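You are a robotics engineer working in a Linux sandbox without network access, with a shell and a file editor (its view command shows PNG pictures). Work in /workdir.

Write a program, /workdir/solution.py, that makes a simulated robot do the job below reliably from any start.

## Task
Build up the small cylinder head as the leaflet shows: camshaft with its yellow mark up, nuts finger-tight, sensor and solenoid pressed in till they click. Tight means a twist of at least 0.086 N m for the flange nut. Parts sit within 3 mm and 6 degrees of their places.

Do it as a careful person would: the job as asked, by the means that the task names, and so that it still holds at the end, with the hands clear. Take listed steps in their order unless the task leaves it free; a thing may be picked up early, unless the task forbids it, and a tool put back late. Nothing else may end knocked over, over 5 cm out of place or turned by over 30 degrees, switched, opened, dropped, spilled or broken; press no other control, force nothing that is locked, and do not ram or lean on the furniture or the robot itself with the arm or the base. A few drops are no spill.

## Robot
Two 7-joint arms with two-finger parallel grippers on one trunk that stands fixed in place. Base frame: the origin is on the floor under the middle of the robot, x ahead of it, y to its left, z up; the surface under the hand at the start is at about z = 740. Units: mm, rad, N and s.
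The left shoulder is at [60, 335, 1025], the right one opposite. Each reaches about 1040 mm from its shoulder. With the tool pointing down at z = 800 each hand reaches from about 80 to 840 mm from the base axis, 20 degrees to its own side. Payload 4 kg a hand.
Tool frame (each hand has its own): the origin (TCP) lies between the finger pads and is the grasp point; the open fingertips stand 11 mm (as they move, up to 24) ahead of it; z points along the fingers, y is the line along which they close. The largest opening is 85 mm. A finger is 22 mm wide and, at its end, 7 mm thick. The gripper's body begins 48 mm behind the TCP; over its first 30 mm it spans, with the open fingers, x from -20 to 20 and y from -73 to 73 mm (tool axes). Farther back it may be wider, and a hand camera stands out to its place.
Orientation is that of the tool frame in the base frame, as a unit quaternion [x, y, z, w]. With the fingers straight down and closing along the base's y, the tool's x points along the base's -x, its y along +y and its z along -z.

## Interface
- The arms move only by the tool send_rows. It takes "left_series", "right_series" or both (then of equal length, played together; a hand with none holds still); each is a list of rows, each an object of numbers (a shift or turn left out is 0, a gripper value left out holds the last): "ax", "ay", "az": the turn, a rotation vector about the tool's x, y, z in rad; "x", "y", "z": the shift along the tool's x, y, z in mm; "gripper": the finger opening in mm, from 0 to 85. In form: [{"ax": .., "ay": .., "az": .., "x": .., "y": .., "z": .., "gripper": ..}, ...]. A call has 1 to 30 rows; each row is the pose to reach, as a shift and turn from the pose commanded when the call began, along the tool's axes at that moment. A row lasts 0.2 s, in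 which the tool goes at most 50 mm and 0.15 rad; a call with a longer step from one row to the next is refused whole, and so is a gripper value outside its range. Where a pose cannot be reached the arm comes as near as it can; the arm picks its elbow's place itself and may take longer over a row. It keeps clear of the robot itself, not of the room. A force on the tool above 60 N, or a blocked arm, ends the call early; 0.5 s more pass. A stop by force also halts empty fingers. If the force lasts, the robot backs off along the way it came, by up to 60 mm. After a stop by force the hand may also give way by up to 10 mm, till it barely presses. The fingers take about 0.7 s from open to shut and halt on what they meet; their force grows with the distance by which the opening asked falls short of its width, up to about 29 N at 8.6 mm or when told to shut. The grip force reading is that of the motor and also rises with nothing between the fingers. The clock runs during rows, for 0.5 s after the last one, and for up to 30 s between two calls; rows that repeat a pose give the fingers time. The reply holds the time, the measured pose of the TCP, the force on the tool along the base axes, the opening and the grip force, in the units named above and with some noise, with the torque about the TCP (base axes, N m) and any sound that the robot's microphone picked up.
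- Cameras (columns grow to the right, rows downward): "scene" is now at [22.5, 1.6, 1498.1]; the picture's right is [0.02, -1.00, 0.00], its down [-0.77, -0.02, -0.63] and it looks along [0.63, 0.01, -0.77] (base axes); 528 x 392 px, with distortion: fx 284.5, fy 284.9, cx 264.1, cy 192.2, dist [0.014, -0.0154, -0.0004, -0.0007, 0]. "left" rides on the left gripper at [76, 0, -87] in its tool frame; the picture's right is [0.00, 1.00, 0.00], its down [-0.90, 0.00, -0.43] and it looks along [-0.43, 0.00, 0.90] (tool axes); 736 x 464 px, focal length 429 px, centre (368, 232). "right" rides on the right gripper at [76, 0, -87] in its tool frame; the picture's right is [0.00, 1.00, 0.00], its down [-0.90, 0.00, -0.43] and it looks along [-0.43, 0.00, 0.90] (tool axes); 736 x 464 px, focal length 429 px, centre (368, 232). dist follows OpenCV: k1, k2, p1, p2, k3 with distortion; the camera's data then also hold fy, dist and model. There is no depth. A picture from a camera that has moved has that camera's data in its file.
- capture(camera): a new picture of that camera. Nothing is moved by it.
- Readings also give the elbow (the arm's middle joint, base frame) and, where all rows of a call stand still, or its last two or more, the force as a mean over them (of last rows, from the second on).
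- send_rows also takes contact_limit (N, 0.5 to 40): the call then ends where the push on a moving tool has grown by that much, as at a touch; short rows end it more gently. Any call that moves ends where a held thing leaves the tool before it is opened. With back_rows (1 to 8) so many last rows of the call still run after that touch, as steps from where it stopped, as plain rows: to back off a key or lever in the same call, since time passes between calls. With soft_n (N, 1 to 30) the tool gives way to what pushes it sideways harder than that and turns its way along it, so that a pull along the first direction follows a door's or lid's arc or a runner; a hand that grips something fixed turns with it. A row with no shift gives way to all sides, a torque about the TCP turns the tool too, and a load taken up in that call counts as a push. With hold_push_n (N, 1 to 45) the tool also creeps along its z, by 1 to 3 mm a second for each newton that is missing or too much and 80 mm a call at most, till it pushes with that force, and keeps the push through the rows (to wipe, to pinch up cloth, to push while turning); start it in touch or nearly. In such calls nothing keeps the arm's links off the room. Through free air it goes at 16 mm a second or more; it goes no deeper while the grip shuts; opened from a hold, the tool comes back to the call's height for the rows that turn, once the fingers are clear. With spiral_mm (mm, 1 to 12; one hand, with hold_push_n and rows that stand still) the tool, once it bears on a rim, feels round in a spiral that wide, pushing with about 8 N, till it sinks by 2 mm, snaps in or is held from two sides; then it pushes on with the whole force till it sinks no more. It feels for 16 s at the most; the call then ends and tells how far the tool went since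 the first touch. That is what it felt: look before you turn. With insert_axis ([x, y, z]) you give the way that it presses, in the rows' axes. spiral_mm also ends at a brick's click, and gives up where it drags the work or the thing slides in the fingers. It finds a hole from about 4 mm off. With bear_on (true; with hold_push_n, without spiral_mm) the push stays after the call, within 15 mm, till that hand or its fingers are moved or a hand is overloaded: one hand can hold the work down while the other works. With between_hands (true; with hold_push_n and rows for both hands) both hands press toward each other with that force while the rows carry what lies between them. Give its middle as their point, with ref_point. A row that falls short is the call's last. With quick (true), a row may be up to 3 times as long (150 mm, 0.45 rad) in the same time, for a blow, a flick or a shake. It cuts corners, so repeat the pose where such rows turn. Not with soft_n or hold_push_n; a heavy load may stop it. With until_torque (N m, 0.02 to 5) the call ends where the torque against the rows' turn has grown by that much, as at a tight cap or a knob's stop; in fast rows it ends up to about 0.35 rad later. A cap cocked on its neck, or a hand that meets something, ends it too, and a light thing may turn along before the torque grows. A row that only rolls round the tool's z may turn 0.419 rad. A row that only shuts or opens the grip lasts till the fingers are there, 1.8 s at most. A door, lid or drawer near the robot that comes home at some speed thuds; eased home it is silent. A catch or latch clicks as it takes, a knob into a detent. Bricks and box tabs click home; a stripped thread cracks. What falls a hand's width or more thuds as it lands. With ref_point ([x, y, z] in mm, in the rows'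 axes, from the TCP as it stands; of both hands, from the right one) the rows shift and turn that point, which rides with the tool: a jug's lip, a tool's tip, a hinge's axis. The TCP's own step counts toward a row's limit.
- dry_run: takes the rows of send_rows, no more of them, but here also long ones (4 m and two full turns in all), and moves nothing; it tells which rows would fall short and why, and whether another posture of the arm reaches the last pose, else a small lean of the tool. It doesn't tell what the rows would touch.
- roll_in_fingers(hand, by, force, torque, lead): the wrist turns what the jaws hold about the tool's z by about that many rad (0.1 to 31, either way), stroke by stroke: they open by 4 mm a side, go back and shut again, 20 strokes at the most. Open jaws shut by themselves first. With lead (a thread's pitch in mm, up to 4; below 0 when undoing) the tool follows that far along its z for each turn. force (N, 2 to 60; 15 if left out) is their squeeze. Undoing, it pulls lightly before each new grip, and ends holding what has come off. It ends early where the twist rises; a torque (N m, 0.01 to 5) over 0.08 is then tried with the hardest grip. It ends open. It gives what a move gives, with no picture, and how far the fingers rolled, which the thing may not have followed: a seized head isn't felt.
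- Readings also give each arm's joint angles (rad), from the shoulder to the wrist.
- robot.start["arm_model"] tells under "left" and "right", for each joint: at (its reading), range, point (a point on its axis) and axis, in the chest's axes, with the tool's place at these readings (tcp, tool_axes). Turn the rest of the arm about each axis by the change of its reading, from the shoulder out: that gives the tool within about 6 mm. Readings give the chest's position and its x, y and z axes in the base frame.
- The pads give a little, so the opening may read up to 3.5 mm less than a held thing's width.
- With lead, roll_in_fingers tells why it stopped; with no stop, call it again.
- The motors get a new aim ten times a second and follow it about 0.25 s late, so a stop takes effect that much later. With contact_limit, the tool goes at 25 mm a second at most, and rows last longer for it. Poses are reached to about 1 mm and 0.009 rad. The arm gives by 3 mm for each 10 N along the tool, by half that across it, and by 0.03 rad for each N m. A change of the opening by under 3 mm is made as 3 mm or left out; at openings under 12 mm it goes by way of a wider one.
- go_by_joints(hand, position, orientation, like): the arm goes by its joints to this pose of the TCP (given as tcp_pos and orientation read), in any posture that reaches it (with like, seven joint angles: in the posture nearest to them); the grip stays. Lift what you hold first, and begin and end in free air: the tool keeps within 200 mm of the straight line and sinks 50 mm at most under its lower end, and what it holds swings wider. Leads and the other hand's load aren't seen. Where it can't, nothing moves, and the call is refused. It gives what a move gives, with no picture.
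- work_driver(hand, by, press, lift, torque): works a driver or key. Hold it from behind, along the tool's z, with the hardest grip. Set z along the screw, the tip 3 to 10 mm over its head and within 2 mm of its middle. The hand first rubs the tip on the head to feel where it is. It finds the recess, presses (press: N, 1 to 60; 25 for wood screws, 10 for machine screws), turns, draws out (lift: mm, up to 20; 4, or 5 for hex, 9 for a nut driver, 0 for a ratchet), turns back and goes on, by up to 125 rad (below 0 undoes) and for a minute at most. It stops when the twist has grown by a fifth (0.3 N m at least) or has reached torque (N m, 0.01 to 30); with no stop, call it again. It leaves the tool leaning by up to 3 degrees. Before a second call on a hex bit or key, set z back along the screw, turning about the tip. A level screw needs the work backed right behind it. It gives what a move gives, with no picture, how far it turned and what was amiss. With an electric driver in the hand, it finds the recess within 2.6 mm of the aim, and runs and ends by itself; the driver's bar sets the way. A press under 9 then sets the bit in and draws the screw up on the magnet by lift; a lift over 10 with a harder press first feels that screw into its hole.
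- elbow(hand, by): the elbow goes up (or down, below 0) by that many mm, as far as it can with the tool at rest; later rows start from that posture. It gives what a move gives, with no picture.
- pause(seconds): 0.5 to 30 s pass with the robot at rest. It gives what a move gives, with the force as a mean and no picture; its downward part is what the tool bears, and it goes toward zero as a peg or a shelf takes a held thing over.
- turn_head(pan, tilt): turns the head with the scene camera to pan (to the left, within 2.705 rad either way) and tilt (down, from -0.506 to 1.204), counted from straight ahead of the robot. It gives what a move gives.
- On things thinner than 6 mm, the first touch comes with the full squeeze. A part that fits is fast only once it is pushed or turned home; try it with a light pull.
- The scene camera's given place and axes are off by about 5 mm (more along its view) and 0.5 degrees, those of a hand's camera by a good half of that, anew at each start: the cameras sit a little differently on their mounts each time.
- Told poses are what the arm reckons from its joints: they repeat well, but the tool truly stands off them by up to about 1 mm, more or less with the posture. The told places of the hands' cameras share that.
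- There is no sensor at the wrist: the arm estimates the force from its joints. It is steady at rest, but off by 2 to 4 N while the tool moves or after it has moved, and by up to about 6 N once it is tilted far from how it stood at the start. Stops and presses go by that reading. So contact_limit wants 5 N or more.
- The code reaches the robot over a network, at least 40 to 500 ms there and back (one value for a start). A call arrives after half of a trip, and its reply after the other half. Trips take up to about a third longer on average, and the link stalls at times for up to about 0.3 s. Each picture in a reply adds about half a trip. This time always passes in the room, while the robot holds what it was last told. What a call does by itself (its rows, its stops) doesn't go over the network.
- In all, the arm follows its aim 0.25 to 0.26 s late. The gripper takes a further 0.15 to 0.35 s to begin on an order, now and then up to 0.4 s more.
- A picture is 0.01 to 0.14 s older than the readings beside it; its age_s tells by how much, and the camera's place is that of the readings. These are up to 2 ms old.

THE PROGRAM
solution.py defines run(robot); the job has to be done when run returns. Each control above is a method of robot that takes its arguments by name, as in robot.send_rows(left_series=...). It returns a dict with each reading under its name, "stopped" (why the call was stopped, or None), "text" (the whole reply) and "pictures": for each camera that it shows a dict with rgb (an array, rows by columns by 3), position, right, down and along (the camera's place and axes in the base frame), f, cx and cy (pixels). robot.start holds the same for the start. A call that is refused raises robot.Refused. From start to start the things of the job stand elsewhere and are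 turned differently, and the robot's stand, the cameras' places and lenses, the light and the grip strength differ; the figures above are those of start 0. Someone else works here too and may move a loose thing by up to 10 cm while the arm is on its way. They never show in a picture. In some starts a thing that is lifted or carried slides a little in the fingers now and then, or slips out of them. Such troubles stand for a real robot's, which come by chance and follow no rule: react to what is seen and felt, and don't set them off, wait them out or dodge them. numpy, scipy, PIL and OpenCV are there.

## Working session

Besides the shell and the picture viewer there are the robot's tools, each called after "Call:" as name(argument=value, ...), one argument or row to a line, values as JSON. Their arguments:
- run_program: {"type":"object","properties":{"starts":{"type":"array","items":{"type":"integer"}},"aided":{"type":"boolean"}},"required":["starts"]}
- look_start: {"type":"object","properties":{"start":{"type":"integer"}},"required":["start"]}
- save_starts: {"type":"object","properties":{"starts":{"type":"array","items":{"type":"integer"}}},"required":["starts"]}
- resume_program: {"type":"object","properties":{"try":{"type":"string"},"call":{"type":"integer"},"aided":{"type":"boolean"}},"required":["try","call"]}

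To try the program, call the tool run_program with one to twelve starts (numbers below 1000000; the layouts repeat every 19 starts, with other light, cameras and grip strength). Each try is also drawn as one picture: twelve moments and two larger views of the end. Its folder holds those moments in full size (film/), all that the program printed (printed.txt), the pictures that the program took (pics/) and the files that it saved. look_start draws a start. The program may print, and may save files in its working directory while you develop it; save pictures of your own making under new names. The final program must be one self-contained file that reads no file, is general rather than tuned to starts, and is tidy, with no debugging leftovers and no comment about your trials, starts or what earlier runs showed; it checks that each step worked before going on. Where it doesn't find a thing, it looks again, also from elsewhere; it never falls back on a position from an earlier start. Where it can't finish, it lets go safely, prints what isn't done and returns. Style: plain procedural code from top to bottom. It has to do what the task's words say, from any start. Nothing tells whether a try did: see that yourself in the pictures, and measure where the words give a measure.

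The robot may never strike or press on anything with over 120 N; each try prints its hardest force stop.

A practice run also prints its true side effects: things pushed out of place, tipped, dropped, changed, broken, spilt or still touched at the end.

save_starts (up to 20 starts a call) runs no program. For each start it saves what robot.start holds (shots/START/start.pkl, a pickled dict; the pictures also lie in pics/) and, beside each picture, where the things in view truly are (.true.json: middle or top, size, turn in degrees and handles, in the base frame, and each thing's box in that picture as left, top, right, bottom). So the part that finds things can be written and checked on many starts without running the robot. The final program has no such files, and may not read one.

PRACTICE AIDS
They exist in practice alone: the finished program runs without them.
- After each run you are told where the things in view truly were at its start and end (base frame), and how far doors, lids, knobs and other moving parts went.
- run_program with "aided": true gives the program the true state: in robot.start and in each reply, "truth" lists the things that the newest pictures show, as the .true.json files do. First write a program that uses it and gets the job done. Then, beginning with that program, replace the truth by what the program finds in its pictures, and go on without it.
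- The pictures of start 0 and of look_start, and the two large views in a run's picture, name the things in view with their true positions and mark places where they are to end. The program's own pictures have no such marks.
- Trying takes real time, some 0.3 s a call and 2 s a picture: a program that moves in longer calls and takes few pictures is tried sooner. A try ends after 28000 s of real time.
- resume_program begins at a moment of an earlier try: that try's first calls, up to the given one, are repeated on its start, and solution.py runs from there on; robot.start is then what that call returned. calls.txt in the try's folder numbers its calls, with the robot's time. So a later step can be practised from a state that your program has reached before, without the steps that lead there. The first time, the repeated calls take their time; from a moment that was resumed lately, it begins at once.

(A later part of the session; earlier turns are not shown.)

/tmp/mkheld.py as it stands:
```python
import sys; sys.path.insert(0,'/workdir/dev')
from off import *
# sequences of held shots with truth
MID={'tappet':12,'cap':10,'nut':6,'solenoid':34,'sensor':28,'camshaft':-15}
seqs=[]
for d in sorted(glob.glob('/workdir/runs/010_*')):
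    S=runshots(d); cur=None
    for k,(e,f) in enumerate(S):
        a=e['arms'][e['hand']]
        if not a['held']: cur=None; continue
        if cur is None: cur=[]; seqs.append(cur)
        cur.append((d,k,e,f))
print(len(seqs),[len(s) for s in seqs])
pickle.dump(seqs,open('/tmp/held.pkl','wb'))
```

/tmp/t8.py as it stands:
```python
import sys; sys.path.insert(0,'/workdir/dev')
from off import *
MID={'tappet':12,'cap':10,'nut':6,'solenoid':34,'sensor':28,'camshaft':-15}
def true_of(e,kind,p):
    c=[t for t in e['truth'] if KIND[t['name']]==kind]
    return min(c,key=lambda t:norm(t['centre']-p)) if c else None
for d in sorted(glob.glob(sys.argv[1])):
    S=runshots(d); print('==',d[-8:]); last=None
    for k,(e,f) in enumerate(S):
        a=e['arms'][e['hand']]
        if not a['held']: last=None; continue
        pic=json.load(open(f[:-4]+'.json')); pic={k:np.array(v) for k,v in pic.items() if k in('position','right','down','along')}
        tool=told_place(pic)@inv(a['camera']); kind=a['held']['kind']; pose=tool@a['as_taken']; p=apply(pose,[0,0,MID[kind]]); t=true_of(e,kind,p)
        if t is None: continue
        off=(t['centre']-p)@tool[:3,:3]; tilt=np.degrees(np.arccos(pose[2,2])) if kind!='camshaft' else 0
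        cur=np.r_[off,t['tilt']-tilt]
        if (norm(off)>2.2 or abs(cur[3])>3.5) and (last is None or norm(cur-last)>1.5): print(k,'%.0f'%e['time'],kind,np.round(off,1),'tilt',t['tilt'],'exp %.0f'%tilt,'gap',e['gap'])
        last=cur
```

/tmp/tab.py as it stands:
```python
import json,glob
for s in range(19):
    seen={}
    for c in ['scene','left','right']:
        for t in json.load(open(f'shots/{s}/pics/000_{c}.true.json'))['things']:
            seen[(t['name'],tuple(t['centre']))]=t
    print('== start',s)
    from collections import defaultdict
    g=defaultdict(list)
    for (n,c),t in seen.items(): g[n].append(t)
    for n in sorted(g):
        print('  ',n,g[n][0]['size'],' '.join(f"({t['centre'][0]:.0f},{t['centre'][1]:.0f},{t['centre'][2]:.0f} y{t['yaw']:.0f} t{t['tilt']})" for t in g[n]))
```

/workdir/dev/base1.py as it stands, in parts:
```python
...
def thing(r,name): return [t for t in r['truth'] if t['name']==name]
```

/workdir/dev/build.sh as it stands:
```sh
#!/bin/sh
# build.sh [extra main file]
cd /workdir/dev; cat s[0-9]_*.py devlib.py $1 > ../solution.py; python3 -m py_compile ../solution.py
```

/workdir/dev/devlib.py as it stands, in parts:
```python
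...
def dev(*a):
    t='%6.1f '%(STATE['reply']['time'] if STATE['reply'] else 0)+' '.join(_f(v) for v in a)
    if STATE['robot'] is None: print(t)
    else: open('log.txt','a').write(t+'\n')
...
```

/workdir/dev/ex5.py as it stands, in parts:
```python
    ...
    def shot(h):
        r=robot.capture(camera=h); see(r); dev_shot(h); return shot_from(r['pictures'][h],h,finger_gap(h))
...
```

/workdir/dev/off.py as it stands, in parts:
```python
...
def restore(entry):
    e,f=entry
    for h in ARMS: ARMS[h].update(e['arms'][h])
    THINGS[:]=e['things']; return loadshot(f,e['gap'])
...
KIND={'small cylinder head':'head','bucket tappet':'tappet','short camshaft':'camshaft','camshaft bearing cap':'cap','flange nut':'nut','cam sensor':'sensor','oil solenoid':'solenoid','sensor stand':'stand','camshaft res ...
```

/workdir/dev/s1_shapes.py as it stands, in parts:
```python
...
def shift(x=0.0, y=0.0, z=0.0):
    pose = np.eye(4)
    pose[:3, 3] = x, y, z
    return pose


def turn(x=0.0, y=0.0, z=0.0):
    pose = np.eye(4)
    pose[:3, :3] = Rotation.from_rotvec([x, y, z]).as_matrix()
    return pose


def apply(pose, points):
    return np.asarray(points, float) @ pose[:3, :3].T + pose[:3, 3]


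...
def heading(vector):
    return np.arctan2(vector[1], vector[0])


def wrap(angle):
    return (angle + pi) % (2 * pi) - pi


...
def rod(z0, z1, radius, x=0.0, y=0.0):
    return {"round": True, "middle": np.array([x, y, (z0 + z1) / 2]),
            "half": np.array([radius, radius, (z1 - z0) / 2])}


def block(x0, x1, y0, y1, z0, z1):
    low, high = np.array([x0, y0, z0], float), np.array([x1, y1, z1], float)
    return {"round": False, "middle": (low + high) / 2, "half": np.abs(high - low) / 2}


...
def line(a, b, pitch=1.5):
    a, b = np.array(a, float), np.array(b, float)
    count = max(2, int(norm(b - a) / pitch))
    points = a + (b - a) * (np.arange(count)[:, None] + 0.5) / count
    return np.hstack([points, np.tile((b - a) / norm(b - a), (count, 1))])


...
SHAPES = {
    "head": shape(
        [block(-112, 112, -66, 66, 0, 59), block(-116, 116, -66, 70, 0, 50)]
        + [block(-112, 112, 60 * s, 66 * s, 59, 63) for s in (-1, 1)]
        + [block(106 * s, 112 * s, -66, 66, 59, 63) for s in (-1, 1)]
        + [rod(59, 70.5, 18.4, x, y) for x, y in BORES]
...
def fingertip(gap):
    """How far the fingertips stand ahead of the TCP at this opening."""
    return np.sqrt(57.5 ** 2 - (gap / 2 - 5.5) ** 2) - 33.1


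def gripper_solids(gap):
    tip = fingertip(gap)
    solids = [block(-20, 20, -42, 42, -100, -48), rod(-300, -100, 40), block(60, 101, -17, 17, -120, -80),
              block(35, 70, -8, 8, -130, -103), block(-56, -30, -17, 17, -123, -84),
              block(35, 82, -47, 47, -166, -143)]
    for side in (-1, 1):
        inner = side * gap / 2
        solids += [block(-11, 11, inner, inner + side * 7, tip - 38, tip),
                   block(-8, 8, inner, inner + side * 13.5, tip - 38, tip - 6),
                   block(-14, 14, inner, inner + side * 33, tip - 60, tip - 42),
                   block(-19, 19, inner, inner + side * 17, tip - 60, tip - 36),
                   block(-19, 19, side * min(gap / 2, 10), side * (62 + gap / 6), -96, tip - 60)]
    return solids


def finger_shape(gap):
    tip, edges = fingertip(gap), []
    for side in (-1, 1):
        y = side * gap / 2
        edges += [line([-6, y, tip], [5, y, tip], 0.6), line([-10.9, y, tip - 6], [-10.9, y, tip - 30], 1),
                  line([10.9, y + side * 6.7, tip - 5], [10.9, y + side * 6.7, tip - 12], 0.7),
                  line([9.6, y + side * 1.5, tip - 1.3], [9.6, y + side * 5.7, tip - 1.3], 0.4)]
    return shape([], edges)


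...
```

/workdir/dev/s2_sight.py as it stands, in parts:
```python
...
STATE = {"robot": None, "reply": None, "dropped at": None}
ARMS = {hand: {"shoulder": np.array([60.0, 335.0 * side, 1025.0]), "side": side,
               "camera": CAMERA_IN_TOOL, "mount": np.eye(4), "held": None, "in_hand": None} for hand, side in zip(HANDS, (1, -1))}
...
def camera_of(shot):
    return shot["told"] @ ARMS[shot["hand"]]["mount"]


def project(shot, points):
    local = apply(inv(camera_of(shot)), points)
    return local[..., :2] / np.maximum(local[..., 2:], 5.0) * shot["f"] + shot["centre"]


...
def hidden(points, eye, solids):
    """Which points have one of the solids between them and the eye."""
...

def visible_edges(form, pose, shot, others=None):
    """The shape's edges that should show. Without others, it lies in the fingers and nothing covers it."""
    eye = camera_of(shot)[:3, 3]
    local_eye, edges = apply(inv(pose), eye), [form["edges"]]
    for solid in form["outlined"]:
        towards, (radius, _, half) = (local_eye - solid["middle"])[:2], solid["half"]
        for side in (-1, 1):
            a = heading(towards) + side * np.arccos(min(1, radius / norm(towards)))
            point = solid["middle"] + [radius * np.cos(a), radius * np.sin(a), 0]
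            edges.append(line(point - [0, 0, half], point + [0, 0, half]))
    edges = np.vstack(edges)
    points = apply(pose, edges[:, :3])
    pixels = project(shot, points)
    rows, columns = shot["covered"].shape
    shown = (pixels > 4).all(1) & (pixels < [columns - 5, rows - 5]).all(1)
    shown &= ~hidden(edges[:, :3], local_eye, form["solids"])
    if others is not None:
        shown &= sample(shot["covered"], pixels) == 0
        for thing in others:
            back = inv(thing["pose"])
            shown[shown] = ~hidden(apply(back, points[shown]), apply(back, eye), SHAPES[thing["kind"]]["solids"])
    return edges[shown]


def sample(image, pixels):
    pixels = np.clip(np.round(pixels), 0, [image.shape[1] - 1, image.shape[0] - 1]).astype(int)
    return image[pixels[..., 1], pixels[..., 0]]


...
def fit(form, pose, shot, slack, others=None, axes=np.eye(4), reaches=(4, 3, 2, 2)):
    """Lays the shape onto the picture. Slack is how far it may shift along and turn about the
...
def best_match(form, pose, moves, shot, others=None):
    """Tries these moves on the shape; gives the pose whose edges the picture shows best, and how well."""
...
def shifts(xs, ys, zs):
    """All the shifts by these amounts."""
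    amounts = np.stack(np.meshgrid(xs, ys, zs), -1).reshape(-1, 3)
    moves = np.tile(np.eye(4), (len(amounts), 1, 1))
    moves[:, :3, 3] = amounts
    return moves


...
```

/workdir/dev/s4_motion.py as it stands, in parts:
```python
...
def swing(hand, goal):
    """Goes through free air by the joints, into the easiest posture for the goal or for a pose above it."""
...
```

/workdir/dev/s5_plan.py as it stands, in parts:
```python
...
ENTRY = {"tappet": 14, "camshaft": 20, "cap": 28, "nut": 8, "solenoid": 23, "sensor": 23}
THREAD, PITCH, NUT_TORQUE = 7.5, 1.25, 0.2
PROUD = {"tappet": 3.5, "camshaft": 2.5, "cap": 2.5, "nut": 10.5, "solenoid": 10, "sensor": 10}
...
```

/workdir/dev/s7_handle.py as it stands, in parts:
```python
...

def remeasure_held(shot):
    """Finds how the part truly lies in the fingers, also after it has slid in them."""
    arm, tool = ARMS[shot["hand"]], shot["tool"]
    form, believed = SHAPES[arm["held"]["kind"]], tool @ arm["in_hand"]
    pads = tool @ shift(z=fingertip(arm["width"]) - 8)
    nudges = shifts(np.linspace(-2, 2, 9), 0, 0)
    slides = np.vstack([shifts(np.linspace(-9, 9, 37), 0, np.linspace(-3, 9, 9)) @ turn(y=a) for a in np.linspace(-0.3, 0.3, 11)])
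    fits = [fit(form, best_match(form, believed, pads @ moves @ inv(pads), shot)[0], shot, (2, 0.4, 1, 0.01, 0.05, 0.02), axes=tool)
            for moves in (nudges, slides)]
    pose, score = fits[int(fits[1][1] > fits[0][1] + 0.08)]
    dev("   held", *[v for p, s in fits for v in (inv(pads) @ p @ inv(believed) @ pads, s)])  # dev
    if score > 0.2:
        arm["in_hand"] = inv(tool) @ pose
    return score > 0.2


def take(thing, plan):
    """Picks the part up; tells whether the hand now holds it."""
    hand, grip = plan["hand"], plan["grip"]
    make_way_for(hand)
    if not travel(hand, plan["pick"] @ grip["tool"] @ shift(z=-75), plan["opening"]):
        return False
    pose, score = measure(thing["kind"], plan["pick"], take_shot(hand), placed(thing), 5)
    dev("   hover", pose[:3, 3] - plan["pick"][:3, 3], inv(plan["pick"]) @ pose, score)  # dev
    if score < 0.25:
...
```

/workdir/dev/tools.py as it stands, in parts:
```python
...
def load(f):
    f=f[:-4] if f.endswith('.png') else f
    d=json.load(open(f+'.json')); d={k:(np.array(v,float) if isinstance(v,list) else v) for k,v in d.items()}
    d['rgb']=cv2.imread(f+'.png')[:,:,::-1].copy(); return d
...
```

```bash
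cd /workdir/dev; python3 - <<'E'
import re
s=open('s2_sight.py').read()
old=s[s.index('def visible_edges'):s.index('def sample(')]
new='''def visible_edges(form, pose, shot, others=None):
    """The shape's edges that should show. Without others, it lies in the fingers and only they cover it."""
    eye = camera_of(shot)[:3, 3]
    local_eye, edges = apply(inv(pose), eye), [form["edges"]]
    for solid in form["outlined"]:
        towards, (radius, _, half) = (local_eye - solid["middle"])[:2], solid["half"]
        for side in (-1, 1):
            a = heading(towards) + side * np.arccos(min(1, radius / norm(towards)))
            point = solid["middle"] + [radius * np.cos(a), radius * np.sin(a), 0]
            edges.append(line(point - [0, 0, half], point + [0, 0, half]))
    edges = np.vstack(edges)
    points = apply(pose, edges[:, :3])
    pixels = project(shot, points)
    rows, columns = shot["covered"].shape
    shown = (pixels > 4).all(1) & (pixels < [columns - 5, rows - 5]).all(1)
    shown &= ~hidden(edges[:, :3], local_eye, form["solids"])
    if others is None:
        in_front = [(shot["tool"], finger_pads(shot["gap"] - 1.5))]
    else:
        in_front = [(thing["pose"], SHAPES[thing["kind"]]["solids"]) for thing in others]
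        shown &= sample(shot["covered"], pixels) == 0
    for place, solids in in_front:
        back = inv(place)
        shown[shown] = ~hidden(apply(back, points[shown]), apply(back, eye), solids)
    return edges[shown]


'''
s=s.replace(old,new); open('s2_sight.py','w').write(s)
s=open('s1_shapes.py').read()
old=s[s.index('def gripper_solids'):s.index('def finger_shape')]
new='''def finger_pads(gap):
    tip = fingertip(gap)
    return [block(-11, 11, side * gap / 2, side * (gap / 2 + 7), tip - 38, tip) for side in (-1, 1)]


def gripper_solids(gap):
    tip = fingertip(gap)
    solids = [block(-20, 20, -42, 42, -100, -48), rod(-300, -100, 40), block(60, 101, -17, 17, -120, -80),
              block(35, 70, -8, 8, -130, -103), block(-56, -30, -17, 17, -123, -84),
              block(35, 82, -47, 47, -166, -143)]
    for side in (-1, 1):
        inner = side * gap / 2
        solids += [block(-8, 8, inner, inner + side * 13.5, tip - 38, tip - 6),
                   block(-14, 14, inner, inner + side * 33, tip - 60, tip - 42),
                   block(-19, 19, inner, inner + side * 17, tip - 60, tip - 36),
                   block(-19, 19, side * min(gap / 2, 10), side * (62 + gap / 6), -96, tip - 60)]
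    return solids + finger_pads(gap)


'''
s=s.replace(old,new); open('s1_shapes.py','w').write(s)
s=open('s7_handle.py').read()
old=s[s.index('def remeasure_held'):s.index('def take(')]
new='''def remeasure_held(shot):
    """Finds how the part truly lies in the fingers, also after it has slid down or swung in them."""
    arm, tool = ARMS[shot["hand"]], shot["tool"]
    kind, believed = arm["held"]["kind"], tool @ arm["in_hand"]
    pads = tool @ shift(z=fingertip(arm["width"]) - 8) @ turn(y=heading(-tool[2, [2, 0]]))
    aside, swing_by = PLAY[kind]
    nudges = shifts(np.linspace(-1.5, 1.5, 7), 0, 0)
    slides = np.vstack([shifts(np.arange(-aside, aside + 0.1, 0.5), 0, np.arange(-aside, 7.6, 0.5)) @ turn(y=a)
                        for a in np.arange(-swing_by, swing_by + 0.01, 0.04)])
    fits = [fit(SHAPES[kind], best_match(SHAPES[kind], believed, pads @ moves @ inv(pads), shot)[0], shot, slack, axes=pads,
                reaches=(3, 2, 2))
            for moves, slack in ((nudges, (1, 0.4, 0.3, 0.01, 0.02, 0.02)), (slides, (0.3 + aside, 0.4, 1, 0.01, 0.02, 0.02)))]
    pose, score = fits[int(fits[1][1] > fits[0][1] + 0.03)]
    dev("   held", *[v for p, s in fits for v in (inv(pads) @ p @ inv(believed) @ pads, s)])  # dev
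    if score > 0.2:
        arm["in_hand"] = inv(tool) @ pose
    return score > 0.2


'''
s=s.replace(old,new); open('s7_handle.py','w').write(s)
s=open('s5_plan.py').read()
s=s.replace('''THREAD, PITCH''','''# How far a part may slide sideways in the fingers, and how far swing.
PLAY = {"tappet": (0, 0), "camshaft": (2, 0.2), "cap": (0.5, 0.08), "nut": (0, 0), "solenoid": (5, 0.24), "sensor": (5, 0.24)}
THREAD, PITCH''')
open('s5_plan.py','w').write(s)
E
cat > /tmp/t9.py <<'E'
import sys; sys.path.insert(0,'/workdir/dev')
import off
from off import *
MID={'tappet':12,'cap':10,'nut':6,'solenoid':34,'sensor':28,'camshaft':-15}
seqs=pickle.load(open('/tmp/held.pkl','rb')); kinds=sys.argv[1].split(',')
out=[]; off.dev=lambda *a: out.append(a)
res={}
for q in seqs:
    kind=q[0][2]['arms'][q[0][2]['hand']]['held']['kind']
    if kind not in kinds: continue
    ih=None; line_=''; flag=False; first=None
    for d,k,e,f in q[:3]:
        s=restore((e,f)); a=ARMS[s['hand']]; a['in_hand']=a['as_taken'] if ih is None else ih
        remeasure_held(s); ih=a['in_hand']; o=out[-1]
        p=apply(s['tool']@ih,[0,0,MID[kind]]); c=[t for t in e['truth'] if KIND[t['name']]==kind]
        if not c: continue
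        t=min(c,key=lambda t:norm(t['centre']-p)); err=(p-t['centre'])@s['tool'][:3,:3]
        mv=apply(ih,[0,0,MID[kind]])-apply(a['as_taken'],[0,0,MID[kind]])
        res.setdefault(kind,[]).append(np.r_[err,max(o[2],o[4])])
        line_+=' | %d mv %s err %s sc %.2f %.2f'%(k,np.round(mv[[0,2]],1),np.round(err[[0,2]],1),o[2],o[4])
        if norm(err)>2.2 or norm(mv)>1.5 or max(o[2],o[4])<0.4: flag=True
    if flag: print(d[-3:],kind,line_)
for k,v in res.items(): v=np.array(v); print(k,len(v),'mean',v.mean(0).round(2),'sd',v.std(0).round(2),'min score',v[:,3].min().round(2))
E
time python3 /tmp/t9.py nut,tappet,cap,camshaft,solenoid,sensor
```

```text
101 camshaft  | 42 mv [ 0.4 -0. ] err [-0.8  0.1] sc 0.51 0.51 | 43 mv [0.3 2.1] err [-0.9  0.3] sc 0.29 0.52 | 44 mv [0.3 2.1] err [0.1 0.8] sc 0.49 0.49
101 cap  | 50 mv [-0.5  0.2] err [-0.  -0.3] sc 0.75 0.76 | 51 mv [-0.3  3.2] err [ 0.7 -0.6] sc 0.35 0.82 | 52 mv [-0.3  3.2] err [0.1 0. ] sc 0.80 0.80
101 nut  | 89 mv [ 0.3 -0. ] err [-1.2  0.4] sc 0.49 0.49 | 90 mv [ 0.3 -0. ] err [-0.4 -0.1] sc 0.39 0.39 | 91 mv [0.3 0. ] err [-0.3 -0.2] sc 0.45 0.45
102 tappet  | 13 mv [-0.4 -0. ] err [-0.  -0.2] sc 0.82 0.82 | 14 mv [-0.3  2.1] err [ 0.4 -0.5] sc 0.50 0.64 | 15 mv [-0.3  2.1] err [ 0.7 -0.1] sc 0.63 0.63
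102 camshaft  | 41 mv [-0.1  0.1] err [-0.7 -0.5] sc 0.47 0.47 | 42 mv [-0.2  1.6] err [-0.5 -0.3] sc 0.38 0.51 | 43 mv [-0.2  1.6] err [-0.3 -0.1] sc 0.50 0.50
102 solenoid  | 107 mv [-0.   0.1] err [-0.1 -0.7] sc 0.69 0.69 | 108 mv [0.7 2.9] err [ 0.4 -0.3] sc 0.29 0.68 | 109 mv [0.8 2.9] err [ 0.6 -0.1] sc 0.67 0.67
105 tappet  | 23 mv [-0.7 -0.1] err [0.8 0.6] sc 0.36 0.38 | 24 mv [-0.8 -0.2] err [-1.1  0.1] sc 0.51 0.54 | 25 mv [-0.7 -0.3] err [-0.1 -0.4] sc 0.58 0.59
105 solenoid  | 106 mv [-0.3  0. ] err [-0.3 -0.8] sc 0.36 0.37
106 sensor  | 110 mv [-0.5 -0.6] err [0.1 0. ] sc 0.57 0.56 | 111 mv [-0.9 -0.1] err [-0.3  1.2] sc 0.41 0.39 | 112 mv [-1.2  0.2] err [-0.1  0.8] sc 0.36 0.36
107 tappet  | 27 mv [-0.4 -0.2] err [-0.6 -0.5] sc 0.76 0.79 | 28 mv [-0.4  2.2] err [-0.4 -0.3] sc 0.50 0.73 | 29 mv [-0.4  2.2] err [-0.  -0.4] sc 0.74 0.74
107 cap  | 49 mv [-0.2  0.1] err [ 0.3 -0.8] sc 0.77 0.78 | 50 mv [ 0.1 -0. ] err [ 0.2 -0.6] sc 0.36 0.26 | 51 mv [-0.4 -0. ] err [-0.9 -0.4] sc 0.76 0.76
107 cap  | 56 mv [0.6 0.1] err [ 0.2 -0.4] sc 0.72 0.73 | 57 mv [1.4 2. ] err [0.4 2.1] sc 0.17 0.27 | 58 mv [1.3 2. ] err [-0.   1.6] sc 0.26 0.27
109 tappet  | 27 mv [-0.3  0.1] err [ 0.1 -0.7] sc 0.80 0.79 | 28 mv [-0.3  4.7] err [ 0.6 -0.1] sc 0.16 0.75 | 29 mv [-0.2  4.7] err [ 0.7 -0.3] sc 0.74 0.74
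110 nut  | 63 mv [-0.2  0. ] err [-0.8  0.6] sc 0.57 0.57 | 64 mv [-0.2  0. ] err [-0.3  0.4] sc 0.36 0.36 | 65 mv [-0.2  0. ] err [-0.5  0.8] sc 0.44 0.44
111 tappet  | 34 mv [-0.4 -0.1] err [ 0.3 -0. ] sc 0.58 0.59 | 35 mv [-0.3  3.9] err [ 0.5 -0.4] sc 0.41 0.66 | 36 mv [-0.2  3.8] err [ 0.3 -0.9] sc 0.73 0.73
111 camshaft  | 41 mv [ 0.5 -0.4] err [-0.9  0.1] sc 0.56 0.57 | 42 mv [0.4 1.9] err [-0.7 -0.1] sc 0.33 0.51 | 43 mv [0.5 1.9] err [-0.7 -0.2] sc 0.55 0.55
tappet 144 mean [-0.2  -0.02 -0.14  0.68] sd [0.47 0.5  0.4  0.09] min score 0.38
camshaft 33 mean [-0.21  0.03  0.11  0.51] sd [0.5  0.49 0.42 0.03] min score 0.44
cap 64 mean [ 0.15  0.01 -0.23  0.75] sd [0.42 0.45 0.52 0.12] min score 0.27
nut 132 mean [-0.48 -0.08  0.17  0.64] sd [0.5  0.46 0.43 0.11] min score 0.36
solenoid 29 mean [-0.08  0.01 -0.34  0.62] sd [0.45 0.38 0.41 0.07] min score 0.37
sensor 26 mean [-0.09  0.15  0.01  0.57] sd [0.34 0.53 0.49 0.07] min score 0.36
real	1m1.342s
user	0m45.182s
sys	0m2.747s
```

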